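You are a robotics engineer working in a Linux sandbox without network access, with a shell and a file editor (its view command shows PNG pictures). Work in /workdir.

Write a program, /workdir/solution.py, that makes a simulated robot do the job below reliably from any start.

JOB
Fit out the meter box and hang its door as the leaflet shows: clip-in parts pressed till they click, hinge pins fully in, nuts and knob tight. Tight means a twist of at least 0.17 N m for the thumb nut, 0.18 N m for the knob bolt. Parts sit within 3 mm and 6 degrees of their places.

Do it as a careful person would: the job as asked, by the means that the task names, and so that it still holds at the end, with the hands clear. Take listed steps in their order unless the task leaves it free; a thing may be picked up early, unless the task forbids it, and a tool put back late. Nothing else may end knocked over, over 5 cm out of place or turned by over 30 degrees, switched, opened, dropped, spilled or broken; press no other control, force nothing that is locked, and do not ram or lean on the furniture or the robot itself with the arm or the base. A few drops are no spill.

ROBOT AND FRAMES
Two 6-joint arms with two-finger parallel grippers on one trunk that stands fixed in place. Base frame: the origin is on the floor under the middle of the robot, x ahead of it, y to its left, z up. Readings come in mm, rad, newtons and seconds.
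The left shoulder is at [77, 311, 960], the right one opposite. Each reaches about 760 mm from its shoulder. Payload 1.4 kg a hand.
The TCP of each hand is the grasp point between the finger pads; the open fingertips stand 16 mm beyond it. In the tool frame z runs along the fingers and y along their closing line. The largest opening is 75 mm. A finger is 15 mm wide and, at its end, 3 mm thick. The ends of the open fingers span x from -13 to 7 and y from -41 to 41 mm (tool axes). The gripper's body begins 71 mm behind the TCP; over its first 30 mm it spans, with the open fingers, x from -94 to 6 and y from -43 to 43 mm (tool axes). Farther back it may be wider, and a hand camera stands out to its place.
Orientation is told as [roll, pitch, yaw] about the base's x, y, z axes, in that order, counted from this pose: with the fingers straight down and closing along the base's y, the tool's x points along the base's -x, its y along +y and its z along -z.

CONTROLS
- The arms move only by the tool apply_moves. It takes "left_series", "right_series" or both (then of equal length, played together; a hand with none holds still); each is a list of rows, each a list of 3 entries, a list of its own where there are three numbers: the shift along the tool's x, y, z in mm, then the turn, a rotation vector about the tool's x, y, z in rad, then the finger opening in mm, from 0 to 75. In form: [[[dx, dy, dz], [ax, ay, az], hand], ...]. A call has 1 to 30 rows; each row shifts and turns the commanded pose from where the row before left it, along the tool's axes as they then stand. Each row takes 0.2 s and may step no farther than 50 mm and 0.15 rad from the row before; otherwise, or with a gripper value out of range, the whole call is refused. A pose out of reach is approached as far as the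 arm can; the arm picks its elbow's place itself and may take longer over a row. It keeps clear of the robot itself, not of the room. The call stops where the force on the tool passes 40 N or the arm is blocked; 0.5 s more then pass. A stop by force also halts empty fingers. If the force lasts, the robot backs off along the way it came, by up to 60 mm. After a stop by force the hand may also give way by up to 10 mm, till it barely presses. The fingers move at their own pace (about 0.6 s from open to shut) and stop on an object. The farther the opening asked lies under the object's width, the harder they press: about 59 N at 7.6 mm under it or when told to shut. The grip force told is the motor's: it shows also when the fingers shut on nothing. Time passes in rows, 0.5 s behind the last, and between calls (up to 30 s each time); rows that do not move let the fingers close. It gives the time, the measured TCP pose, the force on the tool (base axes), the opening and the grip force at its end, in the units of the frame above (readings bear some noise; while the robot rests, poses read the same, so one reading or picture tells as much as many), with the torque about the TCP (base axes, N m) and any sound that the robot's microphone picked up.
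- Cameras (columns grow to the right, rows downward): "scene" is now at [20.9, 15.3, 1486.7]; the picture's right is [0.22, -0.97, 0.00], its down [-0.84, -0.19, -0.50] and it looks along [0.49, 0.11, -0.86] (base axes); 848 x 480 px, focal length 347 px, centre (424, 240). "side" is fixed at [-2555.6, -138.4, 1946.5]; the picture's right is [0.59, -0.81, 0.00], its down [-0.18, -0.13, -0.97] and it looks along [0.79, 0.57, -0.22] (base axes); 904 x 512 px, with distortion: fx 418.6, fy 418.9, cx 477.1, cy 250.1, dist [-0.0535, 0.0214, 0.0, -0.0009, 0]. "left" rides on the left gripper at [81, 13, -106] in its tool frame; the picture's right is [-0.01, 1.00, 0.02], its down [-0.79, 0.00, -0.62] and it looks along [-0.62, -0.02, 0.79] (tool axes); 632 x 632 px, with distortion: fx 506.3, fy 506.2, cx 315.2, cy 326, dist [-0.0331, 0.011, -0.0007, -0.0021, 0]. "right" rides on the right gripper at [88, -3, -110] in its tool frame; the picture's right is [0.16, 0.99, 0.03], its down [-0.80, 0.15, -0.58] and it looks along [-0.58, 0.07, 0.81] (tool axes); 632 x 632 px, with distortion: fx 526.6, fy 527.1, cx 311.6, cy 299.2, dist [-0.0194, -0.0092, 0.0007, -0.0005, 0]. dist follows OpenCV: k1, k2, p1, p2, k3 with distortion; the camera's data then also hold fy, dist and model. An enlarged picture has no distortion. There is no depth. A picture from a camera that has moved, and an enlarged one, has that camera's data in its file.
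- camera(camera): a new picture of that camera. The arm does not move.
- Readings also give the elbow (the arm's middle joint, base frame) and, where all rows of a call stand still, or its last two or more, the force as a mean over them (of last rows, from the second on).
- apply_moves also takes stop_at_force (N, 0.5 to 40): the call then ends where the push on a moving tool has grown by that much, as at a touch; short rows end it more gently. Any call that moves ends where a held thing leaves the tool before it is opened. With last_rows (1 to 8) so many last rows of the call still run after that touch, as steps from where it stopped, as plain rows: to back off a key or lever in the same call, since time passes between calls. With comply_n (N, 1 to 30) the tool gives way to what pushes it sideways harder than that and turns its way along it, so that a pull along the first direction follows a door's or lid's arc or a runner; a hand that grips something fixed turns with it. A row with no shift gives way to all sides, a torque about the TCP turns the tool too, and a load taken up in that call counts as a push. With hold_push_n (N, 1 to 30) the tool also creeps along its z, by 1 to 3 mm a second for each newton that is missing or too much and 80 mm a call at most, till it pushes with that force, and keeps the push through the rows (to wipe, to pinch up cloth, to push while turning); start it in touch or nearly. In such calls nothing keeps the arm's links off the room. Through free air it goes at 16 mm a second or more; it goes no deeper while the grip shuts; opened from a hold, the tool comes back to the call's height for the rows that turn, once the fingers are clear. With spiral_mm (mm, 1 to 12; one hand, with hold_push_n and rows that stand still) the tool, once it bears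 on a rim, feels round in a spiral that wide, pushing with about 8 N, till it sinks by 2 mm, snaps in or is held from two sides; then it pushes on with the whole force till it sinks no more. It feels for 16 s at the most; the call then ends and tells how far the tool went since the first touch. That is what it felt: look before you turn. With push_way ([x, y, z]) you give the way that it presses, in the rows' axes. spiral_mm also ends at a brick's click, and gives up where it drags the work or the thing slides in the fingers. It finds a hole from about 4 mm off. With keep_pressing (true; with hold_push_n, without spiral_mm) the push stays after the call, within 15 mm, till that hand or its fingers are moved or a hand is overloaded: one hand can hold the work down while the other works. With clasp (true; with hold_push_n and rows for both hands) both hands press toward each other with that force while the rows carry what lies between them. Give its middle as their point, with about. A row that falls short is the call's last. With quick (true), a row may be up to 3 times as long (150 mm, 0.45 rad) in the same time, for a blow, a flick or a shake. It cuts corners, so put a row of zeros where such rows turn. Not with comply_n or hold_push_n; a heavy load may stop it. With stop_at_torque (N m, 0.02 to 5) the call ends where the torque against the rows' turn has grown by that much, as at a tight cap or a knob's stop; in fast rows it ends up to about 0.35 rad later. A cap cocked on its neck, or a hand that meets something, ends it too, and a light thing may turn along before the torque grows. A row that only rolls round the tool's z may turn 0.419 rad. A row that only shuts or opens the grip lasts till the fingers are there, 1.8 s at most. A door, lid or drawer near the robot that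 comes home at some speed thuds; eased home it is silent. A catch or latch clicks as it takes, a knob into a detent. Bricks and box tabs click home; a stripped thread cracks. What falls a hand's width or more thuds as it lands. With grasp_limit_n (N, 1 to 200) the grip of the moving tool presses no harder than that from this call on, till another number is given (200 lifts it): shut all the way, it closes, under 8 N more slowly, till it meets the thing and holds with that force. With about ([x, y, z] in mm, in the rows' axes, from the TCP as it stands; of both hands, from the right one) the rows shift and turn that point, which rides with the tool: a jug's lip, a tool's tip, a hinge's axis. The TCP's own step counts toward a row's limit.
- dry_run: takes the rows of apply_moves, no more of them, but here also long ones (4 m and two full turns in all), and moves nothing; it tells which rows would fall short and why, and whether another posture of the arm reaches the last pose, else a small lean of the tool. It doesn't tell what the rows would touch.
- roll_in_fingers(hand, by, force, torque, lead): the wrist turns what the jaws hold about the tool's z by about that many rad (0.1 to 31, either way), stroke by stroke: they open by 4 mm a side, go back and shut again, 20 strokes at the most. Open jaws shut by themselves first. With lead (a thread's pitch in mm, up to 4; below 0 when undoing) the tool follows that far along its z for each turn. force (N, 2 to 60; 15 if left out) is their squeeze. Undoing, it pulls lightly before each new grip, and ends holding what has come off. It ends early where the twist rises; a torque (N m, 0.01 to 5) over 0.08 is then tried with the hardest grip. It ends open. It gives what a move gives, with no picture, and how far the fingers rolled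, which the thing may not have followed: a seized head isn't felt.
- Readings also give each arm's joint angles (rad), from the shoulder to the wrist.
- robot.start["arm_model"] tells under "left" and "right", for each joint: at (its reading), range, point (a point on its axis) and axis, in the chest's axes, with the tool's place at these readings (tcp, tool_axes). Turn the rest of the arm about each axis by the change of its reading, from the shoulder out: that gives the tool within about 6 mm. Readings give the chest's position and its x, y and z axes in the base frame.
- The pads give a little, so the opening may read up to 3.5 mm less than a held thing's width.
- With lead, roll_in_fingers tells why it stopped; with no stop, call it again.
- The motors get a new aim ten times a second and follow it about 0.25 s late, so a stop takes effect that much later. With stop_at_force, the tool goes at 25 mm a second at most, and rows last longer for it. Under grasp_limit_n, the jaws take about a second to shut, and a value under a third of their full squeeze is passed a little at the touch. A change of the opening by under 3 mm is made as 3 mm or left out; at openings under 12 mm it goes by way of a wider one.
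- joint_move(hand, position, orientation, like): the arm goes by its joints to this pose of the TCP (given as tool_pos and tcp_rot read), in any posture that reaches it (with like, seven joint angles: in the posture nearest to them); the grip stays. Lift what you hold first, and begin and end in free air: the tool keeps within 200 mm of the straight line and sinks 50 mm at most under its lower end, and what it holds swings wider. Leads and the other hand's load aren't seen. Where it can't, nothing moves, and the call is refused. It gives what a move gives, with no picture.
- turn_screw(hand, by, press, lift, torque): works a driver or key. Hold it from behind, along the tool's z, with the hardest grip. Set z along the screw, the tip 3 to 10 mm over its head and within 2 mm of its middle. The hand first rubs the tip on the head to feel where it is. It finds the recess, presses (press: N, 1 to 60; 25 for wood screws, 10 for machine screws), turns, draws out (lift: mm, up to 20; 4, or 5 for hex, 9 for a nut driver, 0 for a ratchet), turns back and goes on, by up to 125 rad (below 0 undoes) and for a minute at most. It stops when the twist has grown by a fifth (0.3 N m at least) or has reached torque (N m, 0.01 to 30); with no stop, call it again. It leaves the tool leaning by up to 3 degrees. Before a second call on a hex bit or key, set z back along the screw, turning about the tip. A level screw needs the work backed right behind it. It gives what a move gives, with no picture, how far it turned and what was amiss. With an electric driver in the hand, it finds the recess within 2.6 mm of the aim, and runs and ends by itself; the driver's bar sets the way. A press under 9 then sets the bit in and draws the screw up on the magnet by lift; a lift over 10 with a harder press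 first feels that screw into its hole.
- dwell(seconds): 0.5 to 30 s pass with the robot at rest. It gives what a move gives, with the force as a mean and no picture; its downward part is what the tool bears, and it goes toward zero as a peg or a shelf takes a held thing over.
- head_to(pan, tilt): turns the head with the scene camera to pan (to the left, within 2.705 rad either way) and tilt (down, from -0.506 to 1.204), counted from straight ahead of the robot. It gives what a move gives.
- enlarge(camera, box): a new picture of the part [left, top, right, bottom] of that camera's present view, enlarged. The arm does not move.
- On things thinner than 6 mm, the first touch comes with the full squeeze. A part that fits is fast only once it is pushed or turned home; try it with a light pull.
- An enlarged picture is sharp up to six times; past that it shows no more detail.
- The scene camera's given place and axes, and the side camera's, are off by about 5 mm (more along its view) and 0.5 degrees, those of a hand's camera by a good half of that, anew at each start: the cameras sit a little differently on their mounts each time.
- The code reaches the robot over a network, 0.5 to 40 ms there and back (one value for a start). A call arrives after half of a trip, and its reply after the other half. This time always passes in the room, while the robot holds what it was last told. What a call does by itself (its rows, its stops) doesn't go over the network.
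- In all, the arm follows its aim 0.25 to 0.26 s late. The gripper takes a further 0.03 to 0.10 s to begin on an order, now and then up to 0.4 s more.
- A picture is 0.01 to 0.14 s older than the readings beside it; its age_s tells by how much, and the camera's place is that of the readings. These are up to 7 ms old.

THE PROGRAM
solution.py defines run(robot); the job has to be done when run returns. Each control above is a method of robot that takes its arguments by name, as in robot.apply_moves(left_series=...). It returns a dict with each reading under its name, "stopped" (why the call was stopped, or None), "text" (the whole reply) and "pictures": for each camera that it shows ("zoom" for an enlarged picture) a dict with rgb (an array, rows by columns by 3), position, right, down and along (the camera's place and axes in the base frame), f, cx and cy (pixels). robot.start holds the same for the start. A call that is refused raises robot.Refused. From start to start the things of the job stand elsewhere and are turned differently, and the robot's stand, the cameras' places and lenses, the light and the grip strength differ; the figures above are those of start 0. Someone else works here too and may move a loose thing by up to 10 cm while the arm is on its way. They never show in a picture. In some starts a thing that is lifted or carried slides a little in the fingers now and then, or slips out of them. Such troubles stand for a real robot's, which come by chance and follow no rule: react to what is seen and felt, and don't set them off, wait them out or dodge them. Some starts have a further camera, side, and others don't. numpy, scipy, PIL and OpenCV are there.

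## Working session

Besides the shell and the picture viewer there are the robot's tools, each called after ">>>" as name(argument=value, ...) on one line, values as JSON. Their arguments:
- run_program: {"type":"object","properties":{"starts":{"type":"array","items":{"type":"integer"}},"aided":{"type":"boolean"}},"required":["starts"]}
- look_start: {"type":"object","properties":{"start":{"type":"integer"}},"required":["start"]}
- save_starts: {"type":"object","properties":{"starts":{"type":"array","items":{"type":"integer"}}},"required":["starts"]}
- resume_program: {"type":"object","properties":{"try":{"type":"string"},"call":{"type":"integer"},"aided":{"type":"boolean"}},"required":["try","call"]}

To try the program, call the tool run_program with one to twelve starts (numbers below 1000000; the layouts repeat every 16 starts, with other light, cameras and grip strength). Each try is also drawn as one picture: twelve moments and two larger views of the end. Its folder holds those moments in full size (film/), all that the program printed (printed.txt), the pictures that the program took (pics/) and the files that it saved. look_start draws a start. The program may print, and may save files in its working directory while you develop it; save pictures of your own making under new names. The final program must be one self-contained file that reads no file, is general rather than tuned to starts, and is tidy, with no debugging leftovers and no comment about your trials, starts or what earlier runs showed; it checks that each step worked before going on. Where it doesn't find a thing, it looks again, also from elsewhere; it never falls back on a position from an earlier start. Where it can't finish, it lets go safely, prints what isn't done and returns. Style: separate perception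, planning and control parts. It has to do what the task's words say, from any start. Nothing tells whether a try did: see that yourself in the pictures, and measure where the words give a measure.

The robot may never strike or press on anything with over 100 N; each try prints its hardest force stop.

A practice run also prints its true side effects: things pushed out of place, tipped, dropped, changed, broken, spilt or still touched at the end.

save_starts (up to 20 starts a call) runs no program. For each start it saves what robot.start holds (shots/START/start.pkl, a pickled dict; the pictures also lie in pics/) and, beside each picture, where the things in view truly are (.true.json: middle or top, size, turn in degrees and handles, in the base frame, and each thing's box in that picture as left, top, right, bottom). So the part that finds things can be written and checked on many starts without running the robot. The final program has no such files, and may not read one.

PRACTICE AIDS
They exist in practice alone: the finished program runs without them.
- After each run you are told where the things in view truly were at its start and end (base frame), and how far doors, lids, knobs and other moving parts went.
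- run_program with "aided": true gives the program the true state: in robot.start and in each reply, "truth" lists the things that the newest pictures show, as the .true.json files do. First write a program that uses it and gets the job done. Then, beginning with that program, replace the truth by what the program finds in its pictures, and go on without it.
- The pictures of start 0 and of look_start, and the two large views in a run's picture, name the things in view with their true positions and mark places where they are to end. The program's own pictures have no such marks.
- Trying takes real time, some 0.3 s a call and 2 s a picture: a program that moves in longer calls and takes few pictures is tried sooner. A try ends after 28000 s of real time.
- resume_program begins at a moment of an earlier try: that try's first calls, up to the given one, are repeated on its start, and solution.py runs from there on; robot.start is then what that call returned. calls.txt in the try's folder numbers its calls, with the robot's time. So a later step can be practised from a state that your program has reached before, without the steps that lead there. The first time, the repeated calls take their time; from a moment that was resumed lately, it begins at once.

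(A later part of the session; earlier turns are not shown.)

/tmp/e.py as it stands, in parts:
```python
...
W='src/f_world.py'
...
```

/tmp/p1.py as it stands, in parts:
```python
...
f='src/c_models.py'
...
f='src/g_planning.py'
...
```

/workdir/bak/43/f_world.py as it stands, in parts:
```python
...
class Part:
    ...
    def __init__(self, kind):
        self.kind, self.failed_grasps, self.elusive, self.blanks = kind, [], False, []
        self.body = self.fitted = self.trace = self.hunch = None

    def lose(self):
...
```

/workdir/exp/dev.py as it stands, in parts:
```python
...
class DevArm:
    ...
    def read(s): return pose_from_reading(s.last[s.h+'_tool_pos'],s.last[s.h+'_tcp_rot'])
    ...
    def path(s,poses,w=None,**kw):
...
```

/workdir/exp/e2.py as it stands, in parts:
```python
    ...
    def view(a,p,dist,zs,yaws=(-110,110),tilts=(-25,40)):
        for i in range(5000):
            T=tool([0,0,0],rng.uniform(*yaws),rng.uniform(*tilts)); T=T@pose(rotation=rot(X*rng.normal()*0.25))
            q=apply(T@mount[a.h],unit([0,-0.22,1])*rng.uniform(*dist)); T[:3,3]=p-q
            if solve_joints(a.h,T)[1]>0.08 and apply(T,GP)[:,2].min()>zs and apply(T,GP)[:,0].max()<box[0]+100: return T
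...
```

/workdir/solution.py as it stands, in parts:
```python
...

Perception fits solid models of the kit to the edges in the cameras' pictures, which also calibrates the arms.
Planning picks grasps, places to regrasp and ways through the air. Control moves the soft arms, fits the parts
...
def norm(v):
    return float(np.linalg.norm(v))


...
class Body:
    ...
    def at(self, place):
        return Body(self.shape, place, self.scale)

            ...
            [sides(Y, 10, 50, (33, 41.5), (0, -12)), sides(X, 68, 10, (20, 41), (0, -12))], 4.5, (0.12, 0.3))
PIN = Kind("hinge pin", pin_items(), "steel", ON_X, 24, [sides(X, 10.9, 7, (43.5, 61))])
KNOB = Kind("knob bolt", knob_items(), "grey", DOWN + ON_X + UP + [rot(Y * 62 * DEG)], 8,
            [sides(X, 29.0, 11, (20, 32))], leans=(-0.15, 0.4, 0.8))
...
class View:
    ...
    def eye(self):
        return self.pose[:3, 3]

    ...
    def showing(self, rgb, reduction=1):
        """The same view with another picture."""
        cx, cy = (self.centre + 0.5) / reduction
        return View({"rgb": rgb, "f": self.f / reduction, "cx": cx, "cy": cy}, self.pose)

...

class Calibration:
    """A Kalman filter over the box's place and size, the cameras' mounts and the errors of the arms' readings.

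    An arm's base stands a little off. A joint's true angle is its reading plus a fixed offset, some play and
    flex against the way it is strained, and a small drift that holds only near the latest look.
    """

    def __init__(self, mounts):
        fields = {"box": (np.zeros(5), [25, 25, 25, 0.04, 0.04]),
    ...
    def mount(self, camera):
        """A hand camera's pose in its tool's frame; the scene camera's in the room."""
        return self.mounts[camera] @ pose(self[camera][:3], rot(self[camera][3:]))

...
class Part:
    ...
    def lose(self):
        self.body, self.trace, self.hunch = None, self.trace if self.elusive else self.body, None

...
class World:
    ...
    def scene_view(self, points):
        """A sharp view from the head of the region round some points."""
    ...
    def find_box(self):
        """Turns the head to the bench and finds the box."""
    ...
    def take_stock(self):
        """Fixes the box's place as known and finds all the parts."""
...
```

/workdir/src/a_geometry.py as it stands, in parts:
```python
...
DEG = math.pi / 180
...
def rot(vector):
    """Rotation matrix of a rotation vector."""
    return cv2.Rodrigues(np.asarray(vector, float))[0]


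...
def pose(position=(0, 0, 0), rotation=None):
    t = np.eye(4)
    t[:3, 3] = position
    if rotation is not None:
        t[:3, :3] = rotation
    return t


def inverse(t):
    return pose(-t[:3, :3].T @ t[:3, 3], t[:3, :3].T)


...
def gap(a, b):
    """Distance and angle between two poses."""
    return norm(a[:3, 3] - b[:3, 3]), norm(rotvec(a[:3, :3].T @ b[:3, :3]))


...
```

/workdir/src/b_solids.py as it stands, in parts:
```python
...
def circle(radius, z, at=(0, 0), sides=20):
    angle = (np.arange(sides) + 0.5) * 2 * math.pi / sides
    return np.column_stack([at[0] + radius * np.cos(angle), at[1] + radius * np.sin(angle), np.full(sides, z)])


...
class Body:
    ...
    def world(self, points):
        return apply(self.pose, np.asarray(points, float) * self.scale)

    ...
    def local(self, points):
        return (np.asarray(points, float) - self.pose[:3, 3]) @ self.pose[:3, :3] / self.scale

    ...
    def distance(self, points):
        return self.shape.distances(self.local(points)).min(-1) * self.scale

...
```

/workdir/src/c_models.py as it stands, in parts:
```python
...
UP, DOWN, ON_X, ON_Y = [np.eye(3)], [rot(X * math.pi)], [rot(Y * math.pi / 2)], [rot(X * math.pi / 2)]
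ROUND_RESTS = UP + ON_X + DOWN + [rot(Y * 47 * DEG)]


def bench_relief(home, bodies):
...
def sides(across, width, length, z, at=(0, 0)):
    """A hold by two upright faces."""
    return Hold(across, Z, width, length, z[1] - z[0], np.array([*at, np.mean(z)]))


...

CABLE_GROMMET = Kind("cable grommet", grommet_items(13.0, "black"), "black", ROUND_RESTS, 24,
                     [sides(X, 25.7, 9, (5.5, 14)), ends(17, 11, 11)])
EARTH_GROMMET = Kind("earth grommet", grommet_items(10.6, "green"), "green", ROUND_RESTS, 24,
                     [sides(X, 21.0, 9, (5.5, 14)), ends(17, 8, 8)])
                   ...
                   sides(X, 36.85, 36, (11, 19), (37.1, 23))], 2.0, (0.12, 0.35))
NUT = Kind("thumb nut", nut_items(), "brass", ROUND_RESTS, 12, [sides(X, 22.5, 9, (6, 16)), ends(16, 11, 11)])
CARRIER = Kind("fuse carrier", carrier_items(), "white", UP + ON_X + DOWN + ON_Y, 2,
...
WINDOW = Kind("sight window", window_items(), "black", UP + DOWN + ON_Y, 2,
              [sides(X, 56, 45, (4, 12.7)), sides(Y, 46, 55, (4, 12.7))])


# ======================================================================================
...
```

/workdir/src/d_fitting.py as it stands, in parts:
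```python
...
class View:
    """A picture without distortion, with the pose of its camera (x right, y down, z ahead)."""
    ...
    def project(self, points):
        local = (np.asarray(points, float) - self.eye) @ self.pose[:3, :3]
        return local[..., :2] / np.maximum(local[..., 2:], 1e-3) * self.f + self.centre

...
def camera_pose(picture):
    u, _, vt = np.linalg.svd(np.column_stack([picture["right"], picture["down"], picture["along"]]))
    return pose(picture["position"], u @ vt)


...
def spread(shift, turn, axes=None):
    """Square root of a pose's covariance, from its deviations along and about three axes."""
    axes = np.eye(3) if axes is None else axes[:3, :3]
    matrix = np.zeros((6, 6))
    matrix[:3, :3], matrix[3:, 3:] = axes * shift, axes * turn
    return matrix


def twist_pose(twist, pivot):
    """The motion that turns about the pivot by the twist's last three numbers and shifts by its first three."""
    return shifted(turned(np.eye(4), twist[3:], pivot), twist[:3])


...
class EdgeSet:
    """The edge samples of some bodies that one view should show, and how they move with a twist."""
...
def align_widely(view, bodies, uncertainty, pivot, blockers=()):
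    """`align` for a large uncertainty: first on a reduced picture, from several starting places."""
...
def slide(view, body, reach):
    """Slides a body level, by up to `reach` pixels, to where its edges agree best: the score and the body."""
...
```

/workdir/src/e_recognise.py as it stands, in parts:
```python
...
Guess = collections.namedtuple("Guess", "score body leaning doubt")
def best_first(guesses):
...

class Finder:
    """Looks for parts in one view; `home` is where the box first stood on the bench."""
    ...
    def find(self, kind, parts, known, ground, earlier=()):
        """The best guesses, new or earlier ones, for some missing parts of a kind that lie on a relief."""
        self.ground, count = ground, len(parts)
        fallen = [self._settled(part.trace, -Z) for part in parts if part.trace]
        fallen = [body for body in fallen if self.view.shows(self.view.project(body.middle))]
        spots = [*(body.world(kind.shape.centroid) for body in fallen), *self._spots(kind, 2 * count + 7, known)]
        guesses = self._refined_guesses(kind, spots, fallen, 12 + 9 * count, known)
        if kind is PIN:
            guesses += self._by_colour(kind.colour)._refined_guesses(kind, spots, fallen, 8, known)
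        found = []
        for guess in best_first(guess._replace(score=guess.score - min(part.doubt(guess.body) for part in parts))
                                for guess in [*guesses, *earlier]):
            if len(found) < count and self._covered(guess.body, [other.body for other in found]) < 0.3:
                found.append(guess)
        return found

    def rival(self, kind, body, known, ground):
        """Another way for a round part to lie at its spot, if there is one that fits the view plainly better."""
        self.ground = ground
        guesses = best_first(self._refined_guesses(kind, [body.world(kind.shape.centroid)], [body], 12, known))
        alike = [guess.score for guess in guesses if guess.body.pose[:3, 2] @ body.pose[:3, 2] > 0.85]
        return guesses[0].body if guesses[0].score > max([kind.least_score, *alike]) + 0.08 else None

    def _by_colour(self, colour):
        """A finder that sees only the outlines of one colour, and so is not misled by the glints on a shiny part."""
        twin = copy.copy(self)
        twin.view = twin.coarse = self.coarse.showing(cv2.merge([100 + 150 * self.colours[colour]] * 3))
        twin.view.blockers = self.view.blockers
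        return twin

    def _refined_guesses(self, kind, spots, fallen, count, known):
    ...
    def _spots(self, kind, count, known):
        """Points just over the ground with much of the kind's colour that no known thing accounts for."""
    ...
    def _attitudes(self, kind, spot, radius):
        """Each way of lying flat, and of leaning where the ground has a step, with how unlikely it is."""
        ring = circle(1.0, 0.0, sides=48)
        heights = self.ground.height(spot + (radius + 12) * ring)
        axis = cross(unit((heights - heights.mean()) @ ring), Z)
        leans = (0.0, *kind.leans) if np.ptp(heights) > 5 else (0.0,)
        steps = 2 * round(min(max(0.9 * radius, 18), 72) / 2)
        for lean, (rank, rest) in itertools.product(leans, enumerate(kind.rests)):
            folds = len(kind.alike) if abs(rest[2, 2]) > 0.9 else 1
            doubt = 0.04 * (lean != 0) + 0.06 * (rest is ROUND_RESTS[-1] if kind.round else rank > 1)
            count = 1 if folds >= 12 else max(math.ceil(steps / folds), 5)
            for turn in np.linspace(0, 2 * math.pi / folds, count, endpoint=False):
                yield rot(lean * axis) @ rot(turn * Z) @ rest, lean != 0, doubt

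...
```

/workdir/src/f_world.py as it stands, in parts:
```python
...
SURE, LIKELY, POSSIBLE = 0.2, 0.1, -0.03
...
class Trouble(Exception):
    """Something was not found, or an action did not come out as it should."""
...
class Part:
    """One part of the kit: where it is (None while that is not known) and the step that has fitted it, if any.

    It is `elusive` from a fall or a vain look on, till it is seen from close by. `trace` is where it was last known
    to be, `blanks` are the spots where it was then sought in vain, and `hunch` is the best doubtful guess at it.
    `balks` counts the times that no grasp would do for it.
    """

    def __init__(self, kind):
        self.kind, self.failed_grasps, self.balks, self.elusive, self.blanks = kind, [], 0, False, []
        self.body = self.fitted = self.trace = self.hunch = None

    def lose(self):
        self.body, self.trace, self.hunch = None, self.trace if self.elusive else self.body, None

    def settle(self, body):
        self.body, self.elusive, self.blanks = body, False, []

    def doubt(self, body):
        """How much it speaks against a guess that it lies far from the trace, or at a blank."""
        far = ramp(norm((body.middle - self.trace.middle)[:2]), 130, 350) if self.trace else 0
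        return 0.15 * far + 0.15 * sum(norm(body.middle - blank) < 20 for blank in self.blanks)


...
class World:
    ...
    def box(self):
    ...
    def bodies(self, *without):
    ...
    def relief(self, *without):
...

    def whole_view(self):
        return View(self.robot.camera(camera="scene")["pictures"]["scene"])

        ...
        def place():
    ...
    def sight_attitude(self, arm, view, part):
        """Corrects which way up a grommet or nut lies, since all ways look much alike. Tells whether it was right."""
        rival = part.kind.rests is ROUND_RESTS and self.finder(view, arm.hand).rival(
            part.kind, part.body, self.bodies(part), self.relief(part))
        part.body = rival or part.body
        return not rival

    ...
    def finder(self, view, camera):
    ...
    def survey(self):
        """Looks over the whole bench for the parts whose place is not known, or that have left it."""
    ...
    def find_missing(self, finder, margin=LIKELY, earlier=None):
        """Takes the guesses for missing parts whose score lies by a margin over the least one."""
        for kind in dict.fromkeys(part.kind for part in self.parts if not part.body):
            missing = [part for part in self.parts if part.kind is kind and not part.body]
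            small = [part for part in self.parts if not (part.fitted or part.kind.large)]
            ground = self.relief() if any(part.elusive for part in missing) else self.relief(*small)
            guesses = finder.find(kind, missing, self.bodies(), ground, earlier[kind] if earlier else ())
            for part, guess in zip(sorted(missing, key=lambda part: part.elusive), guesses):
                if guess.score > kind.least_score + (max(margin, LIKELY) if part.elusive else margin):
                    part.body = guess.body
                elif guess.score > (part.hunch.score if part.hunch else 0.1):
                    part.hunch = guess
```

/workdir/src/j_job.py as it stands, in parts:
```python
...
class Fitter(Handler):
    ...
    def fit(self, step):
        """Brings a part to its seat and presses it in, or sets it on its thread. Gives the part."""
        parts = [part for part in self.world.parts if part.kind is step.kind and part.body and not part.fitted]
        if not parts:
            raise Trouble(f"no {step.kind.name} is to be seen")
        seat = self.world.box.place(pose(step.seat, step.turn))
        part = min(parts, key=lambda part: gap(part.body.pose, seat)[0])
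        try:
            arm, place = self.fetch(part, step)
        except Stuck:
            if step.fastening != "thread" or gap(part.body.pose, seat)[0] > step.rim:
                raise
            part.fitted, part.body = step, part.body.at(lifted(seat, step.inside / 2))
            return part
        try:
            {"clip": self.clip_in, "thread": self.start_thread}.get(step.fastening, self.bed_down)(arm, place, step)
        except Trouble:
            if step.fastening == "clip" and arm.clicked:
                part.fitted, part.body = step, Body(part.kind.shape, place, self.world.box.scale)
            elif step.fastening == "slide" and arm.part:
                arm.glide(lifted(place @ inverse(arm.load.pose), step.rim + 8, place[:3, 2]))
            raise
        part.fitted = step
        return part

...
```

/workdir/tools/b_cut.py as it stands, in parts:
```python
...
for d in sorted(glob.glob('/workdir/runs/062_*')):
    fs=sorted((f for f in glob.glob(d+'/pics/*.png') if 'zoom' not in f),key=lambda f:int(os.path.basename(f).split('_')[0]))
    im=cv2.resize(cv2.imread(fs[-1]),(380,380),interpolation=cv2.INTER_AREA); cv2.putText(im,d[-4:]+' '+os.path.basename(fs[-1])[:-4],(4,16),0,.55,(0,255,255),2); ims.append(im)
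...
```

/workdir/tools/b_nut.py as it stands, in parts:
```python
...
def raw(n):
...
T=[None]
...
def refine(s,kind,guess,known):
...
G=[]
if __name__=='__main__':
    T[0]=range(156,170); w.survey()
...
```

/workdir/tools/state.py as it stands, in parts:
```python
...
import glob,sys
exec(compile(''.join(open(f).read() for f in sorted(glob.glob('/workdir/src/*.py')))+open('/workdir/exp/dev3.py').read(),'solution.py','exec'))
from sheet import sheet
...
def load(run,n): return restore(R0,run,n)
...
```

View /tmp/s.jpg

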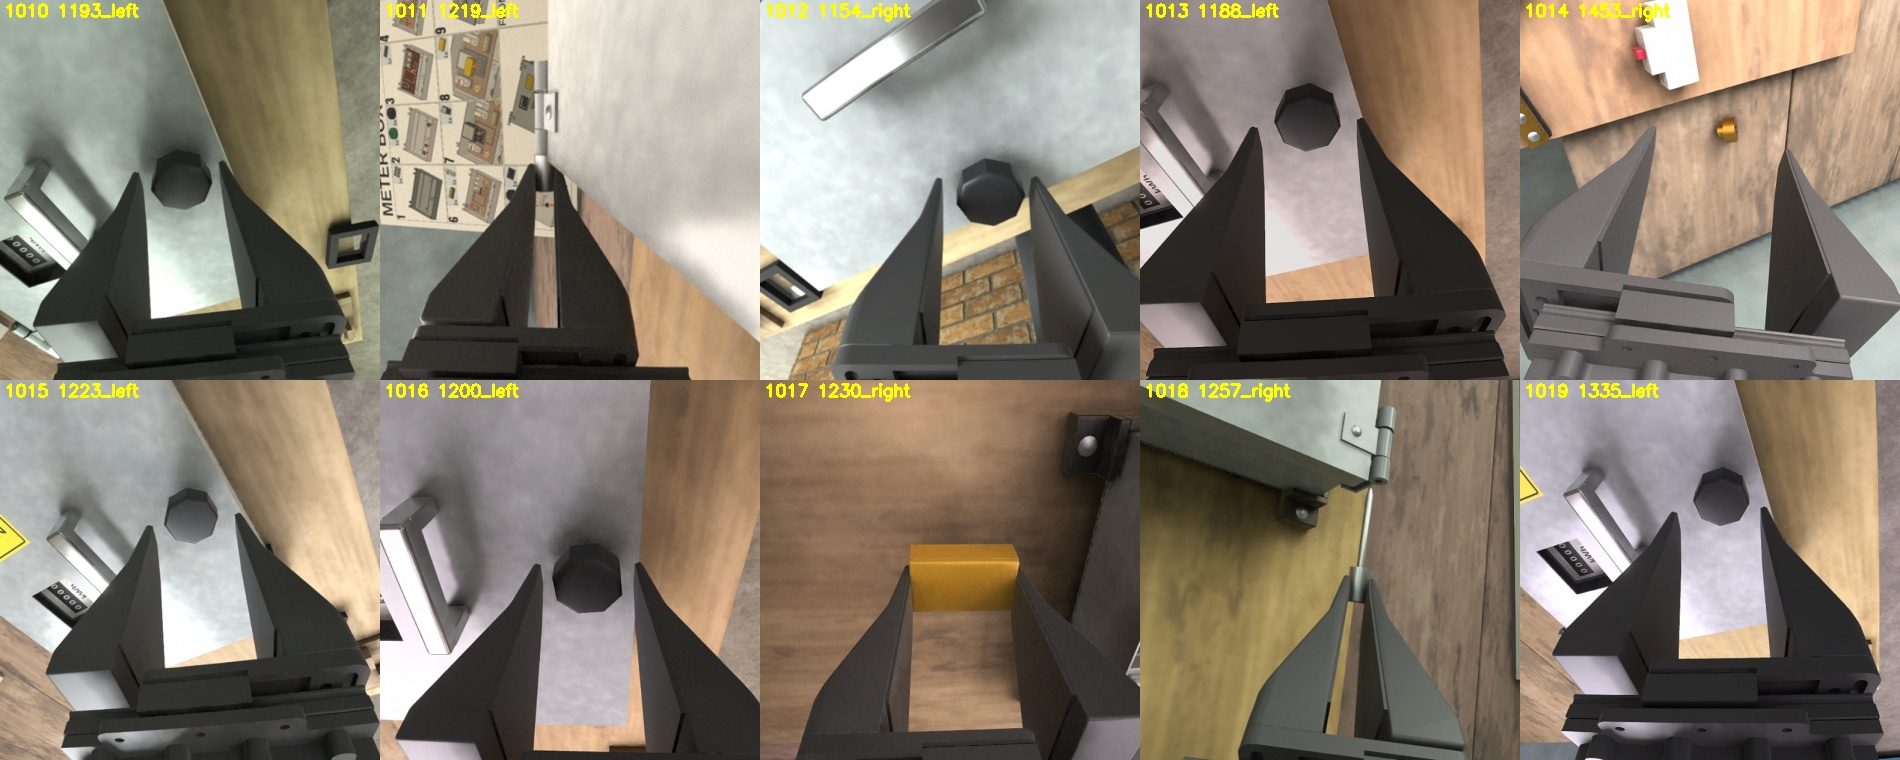

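```bash
cd /workdir && python3 - <<'EOF'
def sub(f,a,b):
    s=open(f).read(); assert s.count(a)==1,(f,a,s.count(a)); open(f,'w').write(s.replace(a,b))
m='src/c_models.py'
sub(m,'''ROUND_RESTS = UP + ON_X + DOWN + [rot(Y * 47 * DEG)]

''','''

def round_rests(tilt):
    """The ways in which a part with a head can lie: on an end, on its side, or on two rims, tilted by some degrees."""
    return UP + ON_X + DOWN + [rot(Y * tilt * DEG)]

''')
sub(m,'"black"), "black", ROUND_RESTS, 24','"black"), "black", round_rests(44), 24')
sub(m,'"green"), "green", ROUND_RESTS, 24','"green"), "green", round_rests(46), 24')
sub(m,'"brass", ROUND_RESTS, 12','"brass", round_rests(55), 12')
sub(m,'''sides(Y, 46, 55, (4, 12.7))])
''','''sides(Y, 46, 55, (4, 12.7))])
SQUAT = (CABLE_GROMMET, EARTH_GROMMET, NUT)
''')
r='src/e_recognise.py'
sub(r,'(rest is ROUND_RESTS[-1] if kind.round else rank > 1)','(kind in SQUAT and rank == 3 if kind.round else rank > 1)')
sub(r,'''        found = []
        for guess in best_first(guess._replace''','''        if any(part.elusive for part in parts) and not kind.large:
            guesses += [self.refine(kind, guess._replace(leaning=True, doubt=guess.doubt + 0.02), known)
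                        for guess in best_first(guesses)[:4]]
        found = []
        for guess in best_first(guess._replace''')
w='src/f_world.py'
sub(w,'part.kind.rests is ROUND_RESTS and','part.kind in SQUAT and')
sub(w,'''    `balks` counts the times that no grasp would do for it.''','''    `balks` counts the times that no grasp would do for it, and `misses` those that it was needed and not found.''')
sub(w,'''        self.kind, self.failed_grasps, self.balks, self.elusive, self.blanks = kind, [], 0, False, []
''','''        self.kind, self.failed_grasps, self.elusive, self.blanks = kind, [], False, []
        self.balks = self.misses = 0
''')
sub(w,'''        self.body, self.elusive, self.blanks = body, False, []
''','''        self.body, self.elusive, self.blanks, self.misses = body, False, [], 0

    def needed_score(self, margin):
        """How well a guess has to fit: better for an elusive part, but less well after each miss."""
        margin = max(margin, LIKELY) if self.elusive else margin
        return self.kind.least_score + max(margin - 0.03 * self.misses, POSSIBLE)
''')
sub(w,'kind.least_score + (max(margin, LIKELY) if part.elusive else margin)','part.needed_score(margin)')
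j='src/j_job.py'
sub(j,'''        parts = [part for part in self.world.parts if part.kind is step.kind and part.body and not part.fitted]
        if not parts:
            raise Trouble(f"no {step.kind.name} is to be seen")
        seat = self.world.box.place(pose(step.seat, step.turn))
        part = min(parts, key=lambda part: gap(part.body.pose, seat)[0])
''','''        seat = self.world.box.place(pose(step.seat, step.turn))
        part = self.world.nearest_loose(step.kind, seat)
''')
sub(w,'''    def whole_view(self):
''','''    def nearest_loose(self, kind, place):
        """The part of a kind that is still to be fitted and lies nearest to a place."""
        parts = [part for part in self.parts if part.kind is kind and not part.fitted]
        if seen := [part for part in parts if part.body]:
            return min(seen, key=lambda part: gap(part.body.pose, place)[0])
        for part in parts:
            part.misses += 1
        raise Trouble(f"no {kind.name} is to be seen")

    def whole_view(self):
''')
EOF
cd tools && cat > b_nut3.py <<'EOF'
from b_nut import *
import b_nut
Finder.refine=b_nut._r; Finder._spots=b_nut._s
tilt=lambda b:round(math.acos(np.clip(b.pose[2,2],-1,1))/DEG)
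def show(tag,f):
    for name,rests in (('55',round_rests(55)),('47+free',round_rests(47))):
        NUT.rests=rests; g=f.find(NUT,[nut],w.bodies(nut),w.relief(nut))
        print(tag,name,[(round(float(x.score),2),w.box.local(x.body.middle).round(),tilt(x.body)) for x in g],end=' | ')
    NUT.rests=round_rests(55); print()
T[0]=range(156,170); w.survey(); print('found in survey:',nut.body and tilt(nut.body)); found=nut.body; nut.body=None; show('head',FD[0])
for n in (172,174,176,179):
    p=raw(n); v=View(p); firm=[b for b in w.bodies() if b.distance(nut.trace.middle)<150]
    best=None
    for k in range(6):
        rng=np.random.default_rng(k); M=twist_pose(np.r_[rng.normal(0,14,3),rng.normal(0,.03,3)]*(k>0),nut.trace.middle); v=View(p,M@camera_pose(p))
        fit=align_widely(v,firm,spread(12,.04),nut.trace.middle)
        if not best or fit.score>best[0]: best=fit.score,inverse(fit.motion)@v.pose
    v=View(p,best[1]); w.greys['right']=np.median(raw(42)['rgb'][150:260,230:400].reshape(-1,3),axis=0)
    show(f'{n} pose fit {best[0]:.2f}',w.finder(v,'right'))
EOF
OMP_NUM_THREADS=1 python3 b_nut3.py | tail -6
```

```text
found in survey: 55
head 55 [(0.42, array([ 491., -112.,  -15.]), 55)] | head 47+free [(0.42, array([ 491., -112.,  -15.]), 57)] | 
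172 pose fit 0.34 55 [(0.41, array([ 491., -111.,  -15.]), 55)] | 172 pose fit 0.34 47+free [(0.23, array([ 491., -108.,  -15.]), 90)] | 
174 pose fit 0.56 55 [(0.23, array([ 495., -107.,  -15.]), 90)] | 174 pose fit 0.56 47+free [(0.23, array([ 495., -107.,  -15.]), 90)] | 
176 pose fit 0.31 55 [(0.2, array([ 489., -109.,  -15.]), 90)] | 176 pose fit 0.31 47+free [(0.2, array([ 489., -109.,  -15.]), 90)] | 
179 pose fit 0.58 55 [(0.23, array([ 492., -112.,  -15.]), 42)] | 179 pose fit 0.58 47+free [(0.23, array([ 492., -112.,  -15.]), 42)] | 
```

```bash
cd /workdir && for s in 062_start1010 062_start1017 062_start1018 062_start1019 061_start1007; do echo -n "$s: "; ls runs/$s/pics | grep png | sort -n | python3 -c "
import sys,itertools
L=[l.strip()[:-4].split('_') for l in sys.stdin]
prev=None
for k,g in itertools.groupby(L,key=lambda x:x[1]=='zoom'):
    g=list(g)
    if k and len(g)>8: print(prev,end='  ')
    prev=[x[0] for x in g[-3:]]
print()"; done; cat runs/061_start1007/printed.txt
```

```text
062_start1010: ['168', '170', '175']  ['194', '197']  ['908', '915', '922']  
062_start1017: ['140', '144', '149']  ['167', '171']  ['319', '324', '327']  ['841', '844', '847']  ['966', '968', '970']  ['1066', '1069']  
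062_start1018: ['201', '204', '210']  ['229', '232']  ['361', '366']  
062_start1019: ['065', '071']  ['249', '253', '258']  ['275', '278']  ['977', '979', '981']  
061_start1007: ['072', '076', '081']  ['099', '102']  ['892', '894', '896']  ['1210', '1212', '1214']  
Trying again after trouble: stopped in row 1 (right hand): the force on the tool passed its limit at 40 N (the readings are from after the stop); the commanded pose is now the measured one
All parts are fitted.
```

```bash
cd /workdir/tools && cat > b_nut4.py <<'EOF'
from b_nut import *
import b_nut
Finder.refine=b_nut._r; Finder._spots=b_nut._s
tilt=lambda b:round(math.acos(np.clip(b.pose[2,2],-1,1))/DEG)
T[0]=range(156,170); w.survey(); found=nut.body; nut.body=None; F=[('head',FD[0])]
w.greys['right']=np.median(raw(216)['rgb'][100:300,300:420].reshape(-1,3),axis=0)*0.75
for n in (172,174,176,179):
    p=raw(n); firm=[b for b in w.bodies() if b.distance(nut.trace.middle)<150]; best=None
    for k in range(14):
        rng=np.random.default_rng(k); M=twist_pose(np.r_[rng.normal(0,14,3),rng.normal(0,.03,3)]*(k>0),nut.trace.middle); v=View(p,M@camera_pose(p))
        fit=align_widely(v,firm,spread(12,.04),nut.trace.middle)
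        if not best or fit.score>best[0]: best=fit.score,inverse(fit.motion)@v.pose
        if best[0]>.5: break
    F.append((f'{n}({best[0]:.2f})',w.finder(View(p,best[1]),'right')))
if __name__=='__main__':
  rows=[]
  for tag,f in F:
    v=f.view; known=w.bodies(nut); g=f.find(NUT,[nut],known,w.relief(nut))[0]
    sc,b=slide(f.coarse,found,14); t=f.refine(NUT,Guess(sc,b,True,0),known); t=f.refine(NUT,t,known)
    sp=list(f._spots(NUT,9,known)); c=best_first(f._by_colour('brass')._refined_guesses(NUT,sp,[],12,known))
    d=lambda x:f'{x.score:.2f}@{tilt(x.body)}/{math.acos(np.clip(x.body.pose[:3,2]@found.pose[:3,2],-1,1))/DEG:.0f}'
    print(tag,'find',d(g),'true',d(t),f'pre {sc:.2f}','colour',*[d(x) for x in c[:8]])
    ctr=v.project(t.body.middle).astype(int); r=60
    crop=lambda im:cv2.resize(im[ctr[1]-r:ctr[1]+r,ctr[0]-r:ctr[0]+r],None,fx=3,fy=3,interpolation=cv2.INTER_CUBIC)
    def over(im,body):
        im=crop(im)
        for u in (EdgeSet(v,[body],(),np.zeros(3),3000).pixels-(ctr-r)+.5)*3-.5: cv2.circle(im,tuple(u.astype(int)),1,(255,0,255),-1)
        return im
    rows.append(np.vstack([over(v.rgb,g.body),over(v.rgb,t.body),over(cv2.merge([cv2.resize((255*f.colours['brass']).astype(np.uint8),v.size.tolist())]*3),c[0].body)]))
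  cv2.imwrite('/tmp/s.jpg',np.hstack(rows)[:,:,::-1])
EOF
OMP_NUM_THREADS=1 python3 b_nut4.py | tail -5
```

```text
head find 0.42@55/0 true 0.51@58/3 pre 0.50 colour 0.44@55/0 0.43@55/1 0.43@55/0 0.39@55/0 0.39@55/0 0.29@58/3 0.25@58/3 0.17@55/17
172(0.38) find 0.42@55/1 true 0.49@56/1 pre 0.46 colour 0.32@55/1 0.32@55/1 0.22@56/1 0.21@31/83 0.19@23/77 0.18@51/107 0.17@117/62 0.14@90/131
174(0.56) find 0.23@90/98 true 0.38@55/2 pre 0.47 colour 0.23@55/5 0.21@55/2 0.21@55/2 0.19@61/7 0.19@55/2 0.17@90/113 0.16@29/71 0.16@55/85
176(0.35) find 0.20@90/85 true 0.49@55/1 pre 0.41 colour 0.31@55/1 0.28@55/1 0.28@55/1 0.21@54/1 0.19@13/42 0.14@116/61 0.14@90/143 0.14@90/130
179(0.58) find 0.24@42/84 true 0.42@55/2 pre 0.47 colour 0.27@55/3 0.26@55/3 0.26@55/5 0.26@55/4 0.22@30/58 0.20@90/113 0.20@90/113 0.19@61/7
```

View /tmp/s.jpg

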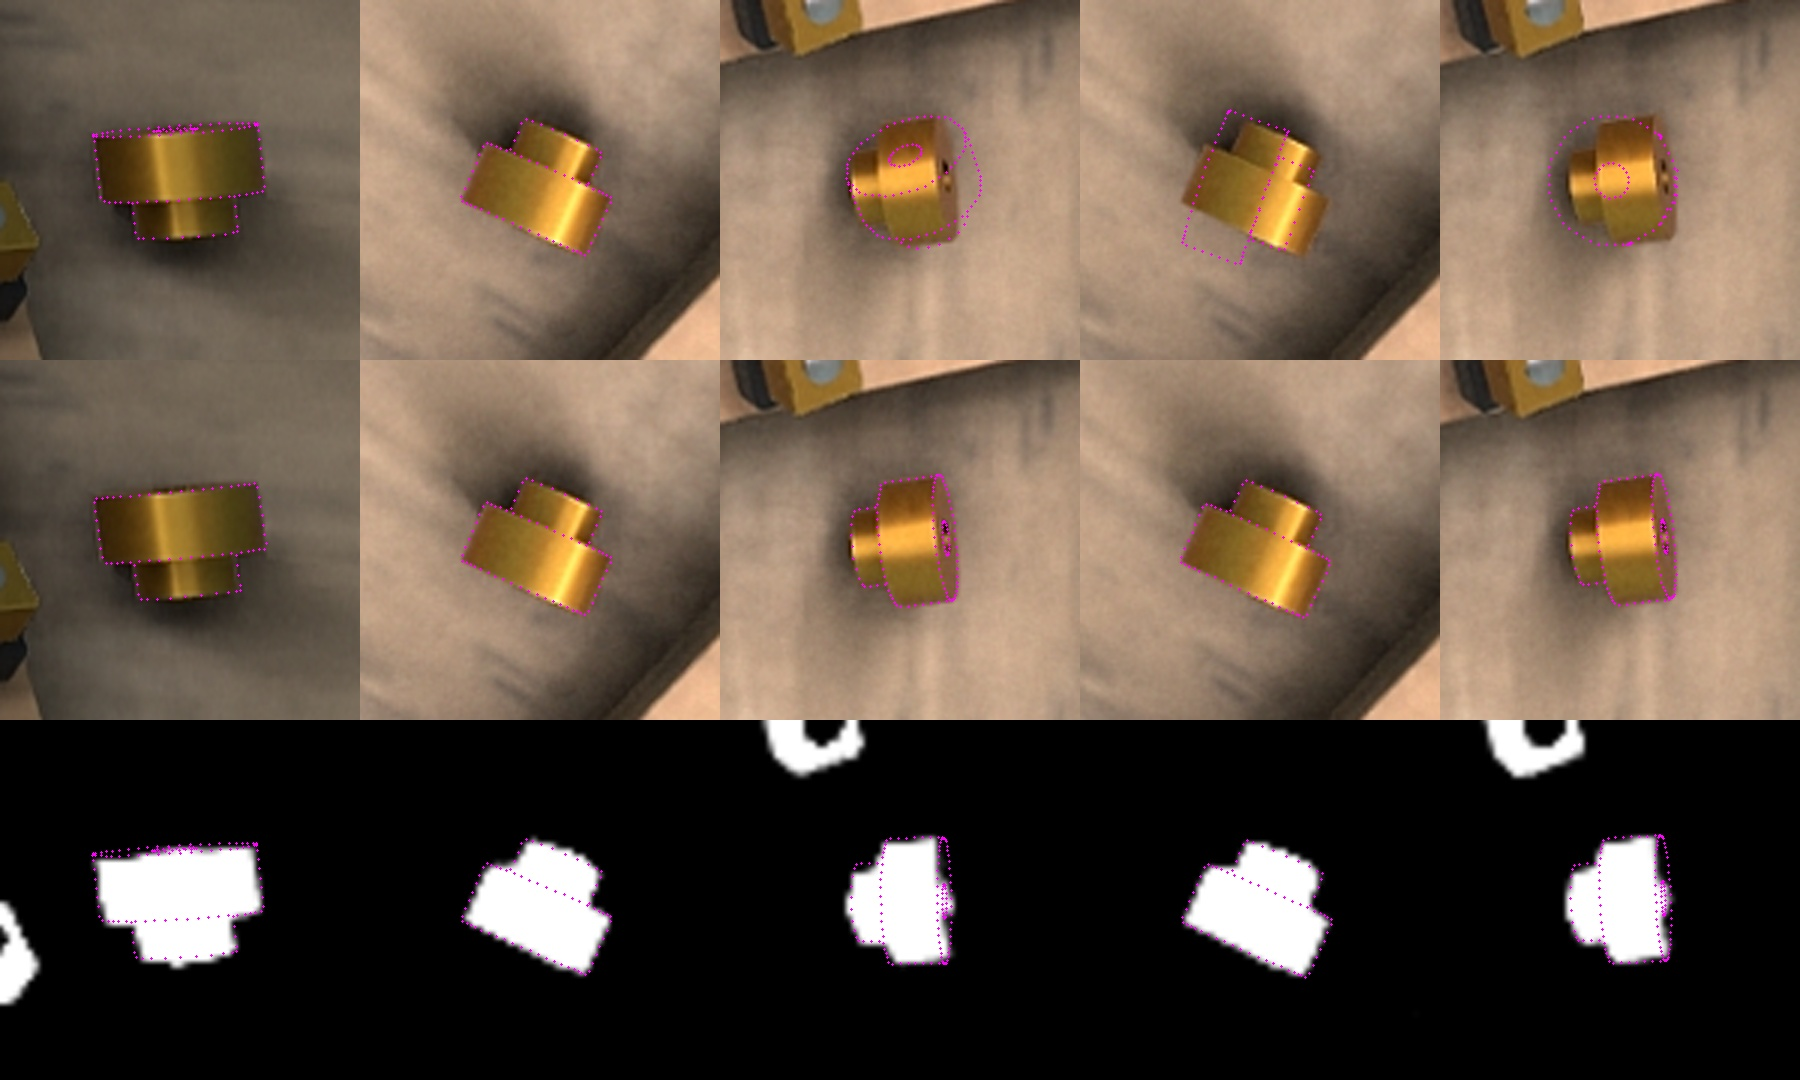

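```bash
cd /workdir && python3 - <<'EOF'
def sub(f,a,b):
    s=open(f).read(); assert s.count(a)==1,(f,a,s.count(a)); open(f,'w').write(s.replace(a,b))
r='src/e_recognise.py'
sub(r,'''        if kind is PIN:
            guesses += self._by_colour(kind.colour)._refined_guesses(kind, spots, fallen, 8, known)
        if any(part.elusive for part in parts) and not kind.large:
''','''        thorough = any(part.elusive or part.misses for part in parts) and not kind.large
        if thorough or kind in (PIN, NUT):
            guesses += self._outline_guesses(kind, spots, fallen, known)
        if thorough:
''')
sub(r,'''        self.ground = ground
        guesses = best_first(self._refined_guesses(kind, [body.world(kind.shape.centroid)], [body], 12, known))
''','''        self.ground, spots = ground, [body.world(kind.shape.centroid)]
        guesses = self._refined_guesses(kind, spots, [body], 12, known)
        guesses = best_first(guesses + (self._outline_guesses(kind, spots, [], known) if kind is NUT else []))
''')
sub(r,'''    def _by_colour(self, colour):
        """A finder that sees only the outlines of one colour, and so is not misled by the glints on a shiny part."""
        twin = copy.copy(self)
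        twin.view = twin.coarse = self.coarse.showing(cv2.merge([100 + 150 * self.colours[colour]] * 3))
        twin.view.blockers = self.view.blockers
        return twin
''','''    def _outline_guesses(self, kind, spots, fallen, known):
        """Guesses from the outline of the kind's colour alone, which the glints on a shiny part don't mislead."""
        twin = copy.copy(self)
        twin.view = twin.coarse = self.coarse.showing(cv2.merge([100 + 150 * self.colours[kind.colour]] * 3))
        twin.view.blockers = self.view.blockers
        guesses = best_first(twin._refined_guesses(kind, spots, fallen, 8, known))
        return guesses if kind is PIN else [self.refine(kind, guess, known) for guess in guesses[:5]]
''')
EOF
cd tools && sed -i "s/c=best_first(f._by_colour('brass')._refined_guesses(NUT,sp,\[\],12,known))/c=best_first(f._outline_guesses(NUT,sp,[],known))/" b_nut4.py && OMP_NUM_THREADS=1 python3 b_nut4.py | tail -5
cat > b_regress.py <<'EOF'
"""first survey of unaided runs: old build against new, and every part sought as if it had fallen"""
import glob,sys,os,json,cv2,itertools,time,numpy as np
def build(text):
    g={}; exec(compile(text,'s','exec'),g); return g
OLD=build(open('/workdir/bak/46/solution.py').read()); NEW=build(''.join(open(f).read() for f in sorted(glob.glob('/workdir/src/*.py'))))
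for d in sys.argv[1:]:
    fs=sorted(glob.glob(d+'/pics/*.png'),key=lambda f:int(os.path.basename(f).split('_')[0]))
    def raw(f): p=json.load(open(f[:-3]+'json')); p['rgb']=cv2.imread(f)[:,:,::-1].copy(); return p
    groups=[list(g) for k,g in itertools.groupby(fs,key=lambda f:'zoom' in f) if k]; scene=[f for f in fs if 'scene' in f][1]; W=[]
    for g in (OLD,NEW):
        w=g['World'].__new__(g['World']); w.parts=[]; w.greys={}; w.home=None; w.calibration=g['Calibration']({h:np.eye(4) for h in g['HANDS']})
        class Rb:
            def head_to(s,**k): pass
            def camera(s,camera): return {'pictures':{'scene':raw(scene)}}
        w.robot=Rb(); T=[groups[0]]; w.scene_view=lambda pts:g['View'](g['stitch']([raw(f) for f in T[0]]),w.calibration.mount('scene'))
        w.find_box(); T[0]=groups[1]; w.take_stock(); W.append(w)
    ang=lambda a,b:np.degrees(np.arccos(np.clip(a.pose[:3,2]@b.pose[:3,2],-1,1)))
    out=[]
    for p in W[0].parts:
        c=[q.body for q in W[1].parts if q.kind.name==p.kind.name and q.body]
        if not p.body: out.append(f'old-missing:{p.kind.name}/{len(c)}'); continue
        b=min(c,key=lambda b:np.linalg.norm(b.middle-p.body.middle),default=None)
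        if not b or np.linalg.norm(b.middle-p.body.middle)>1 or ang(b,p.body)>5: out.append(f'DIFF:{p.kind.name} {b and np.linalg.norm(b.middle-p.body.middle).round(1)} {b and ang(b,p.body).round()} z {p.body.pose[2,2]:.2f}->{b and b.pose[2,2].round(2)}')
    f=w.finder(w.scene_view(None),'scene'); t=time.process_time(); n=0
    for p in w.parts:
        if p.body and not p.kind.large and p.kind.name not in('hinge pin','knob bolt'):
            b=p.body; p.body=b.at(NEW['shifted'](b.pose,np.array([20.,15,20]))); p.elusive=False; p.lose(); p.elusive=True; n+=1
            r=f.find(p.kind,[p],w.bodies(),w.relief()); p.body=b; p.elusive=False
            e=np.linalg.norm(r[0].body.middle-b.middle)
            if e>3 or ang(r[0].body,b)>8: out.append(f'fallen:{p.kind.name} {e:.0f}mm {ang(r[0].body,b):.0f}deg s{r[0].score:.2f} z{b.pose[2,2]:.2f}')
    print(d[-4:],out,f'{(time.process_time()-t)/n:.1f}s',flush=True)
EOF
nproc; export OMP_NUM_THREADS=1; (python3 b_regress.py ../runs/061_start100[0-7] > /tmp/r1.txt 2>&1 &  python3 b_regress.py ../runs/061_start100[89] ../runs/062_start101[0-5] > /tmp/r2.txt 2>&1; wait); cat /tmp/r1.txt /tmp/r2.txt
```

```text
head find 0.42@55/0 true 0.51@58/3 pre 0.50 colour 0.46@57/2 0.42@55/0 0.42@55/0 0.42@55/0 0.42@55/0
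172(0.39) find 0.41@55/1 true 0.49@57/2 pre 0.47 colour 0.41@55/1 0.41@55/1 0.35@57/3 0.22@31/86 0.15@5/51
174(0.56) find 0.33@55/2 true 0.38@55/2 pre 0.47 colour 0.33@55/2 0.33@55/2 0.33@55/2 0.20@74/21 0.16@34/75
176(0.35) find 0.43@55/1 true 0.49@55/1 pre 0.41 colour 0.43@55/1 0.43@55/0 0.38@55/1 0.32@55/1 0.15@4/52
179(0.57) find 0.35@55/2 true 0.42@55/2 pre 0.49 colour 0.35@55/2 0.35@55/2 0.35@55/2 0.35@55/2 0.30@55/2
2
Still running in the background as job /tmp/bash_jobs.1000/089fe900769d (pid 20817).
```

```bash
cd /workdir && python3 - <<'EOF'
import cv2,glob,numpy as np
sel=[('062_start1017',[319,324,327,841,844,847]),('062_start1017',[964,966,968,970,1066,1069]),('062_start1019',[253,258,975,977,979,981]),('061_start1007',[892,894,896]),('062_start1010',[908,915,922])]
ims=[]
for r,ns in sel:
    for n in ns:
        f=glob.glob(f'runs/{r}/pics/{n:03d}_*.png')
        im=cv2.resize(cv2.imread(f[0])[:440,96:536],(320,320),interpolation=cv2.INTER_AREA) if f else np.zeros((320,320,3),np.uint8)
        cv2.putText(im,f'{r[-4:]} {n}',(4,16),0,.55,(0,255,255),2); ims.append(im)
cv2.imwrite('/tmp/s2.jpg',np.vstack([np.hstack(ims[i:i+6]) for i in range(0,24,6)]))
EOF
for s in 062_start1017:960:1000 062_start1019:970:1010 061_start1007:885:925; do IFS=: read r a b <<< $s; ls runs/$r/pics | grep png | sort -n | awk -F_ -v a=$a -v b=$b '$1>=a&&$1<=b{printf "%s ",$0}END{print ""}' | sed 's/.png//g'; done
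```

```text
960_left 963_left 966_left 968_left 970_left 980_zoom 981_zoom 982_zoom 983_zoom 984_zoom 985_zoom 986_zoom 987_zoom 988_zoom 989_zoom 990_zoom 991_zoom 992_zoom 993_zoom 994_zoom 996_right 
970_left 972_left 975_left 977_left 979_left 981_left 991_zoom 992_zoom 993_zoom 994_zoom 995_zoom 996_zoom 997_zoom 998_zoom 999_zoom 1000_zoom 1001_zoom 1002_zoom 1003_zoom 1004_zoom 1005_zoom 1007_right 
886_right 889_right 892_right 894_right 896_right 906_zoom 907_zoom 908_zoom 909_zoom 910_zoom 911_zoom 912_zoom 913_zoom 914_zoom 915_zoom 916_zoom 917_zoom 918_zoom 919_zoom 920_zoom 921_zoom 922_zoom 923_zoom 925_left 
```

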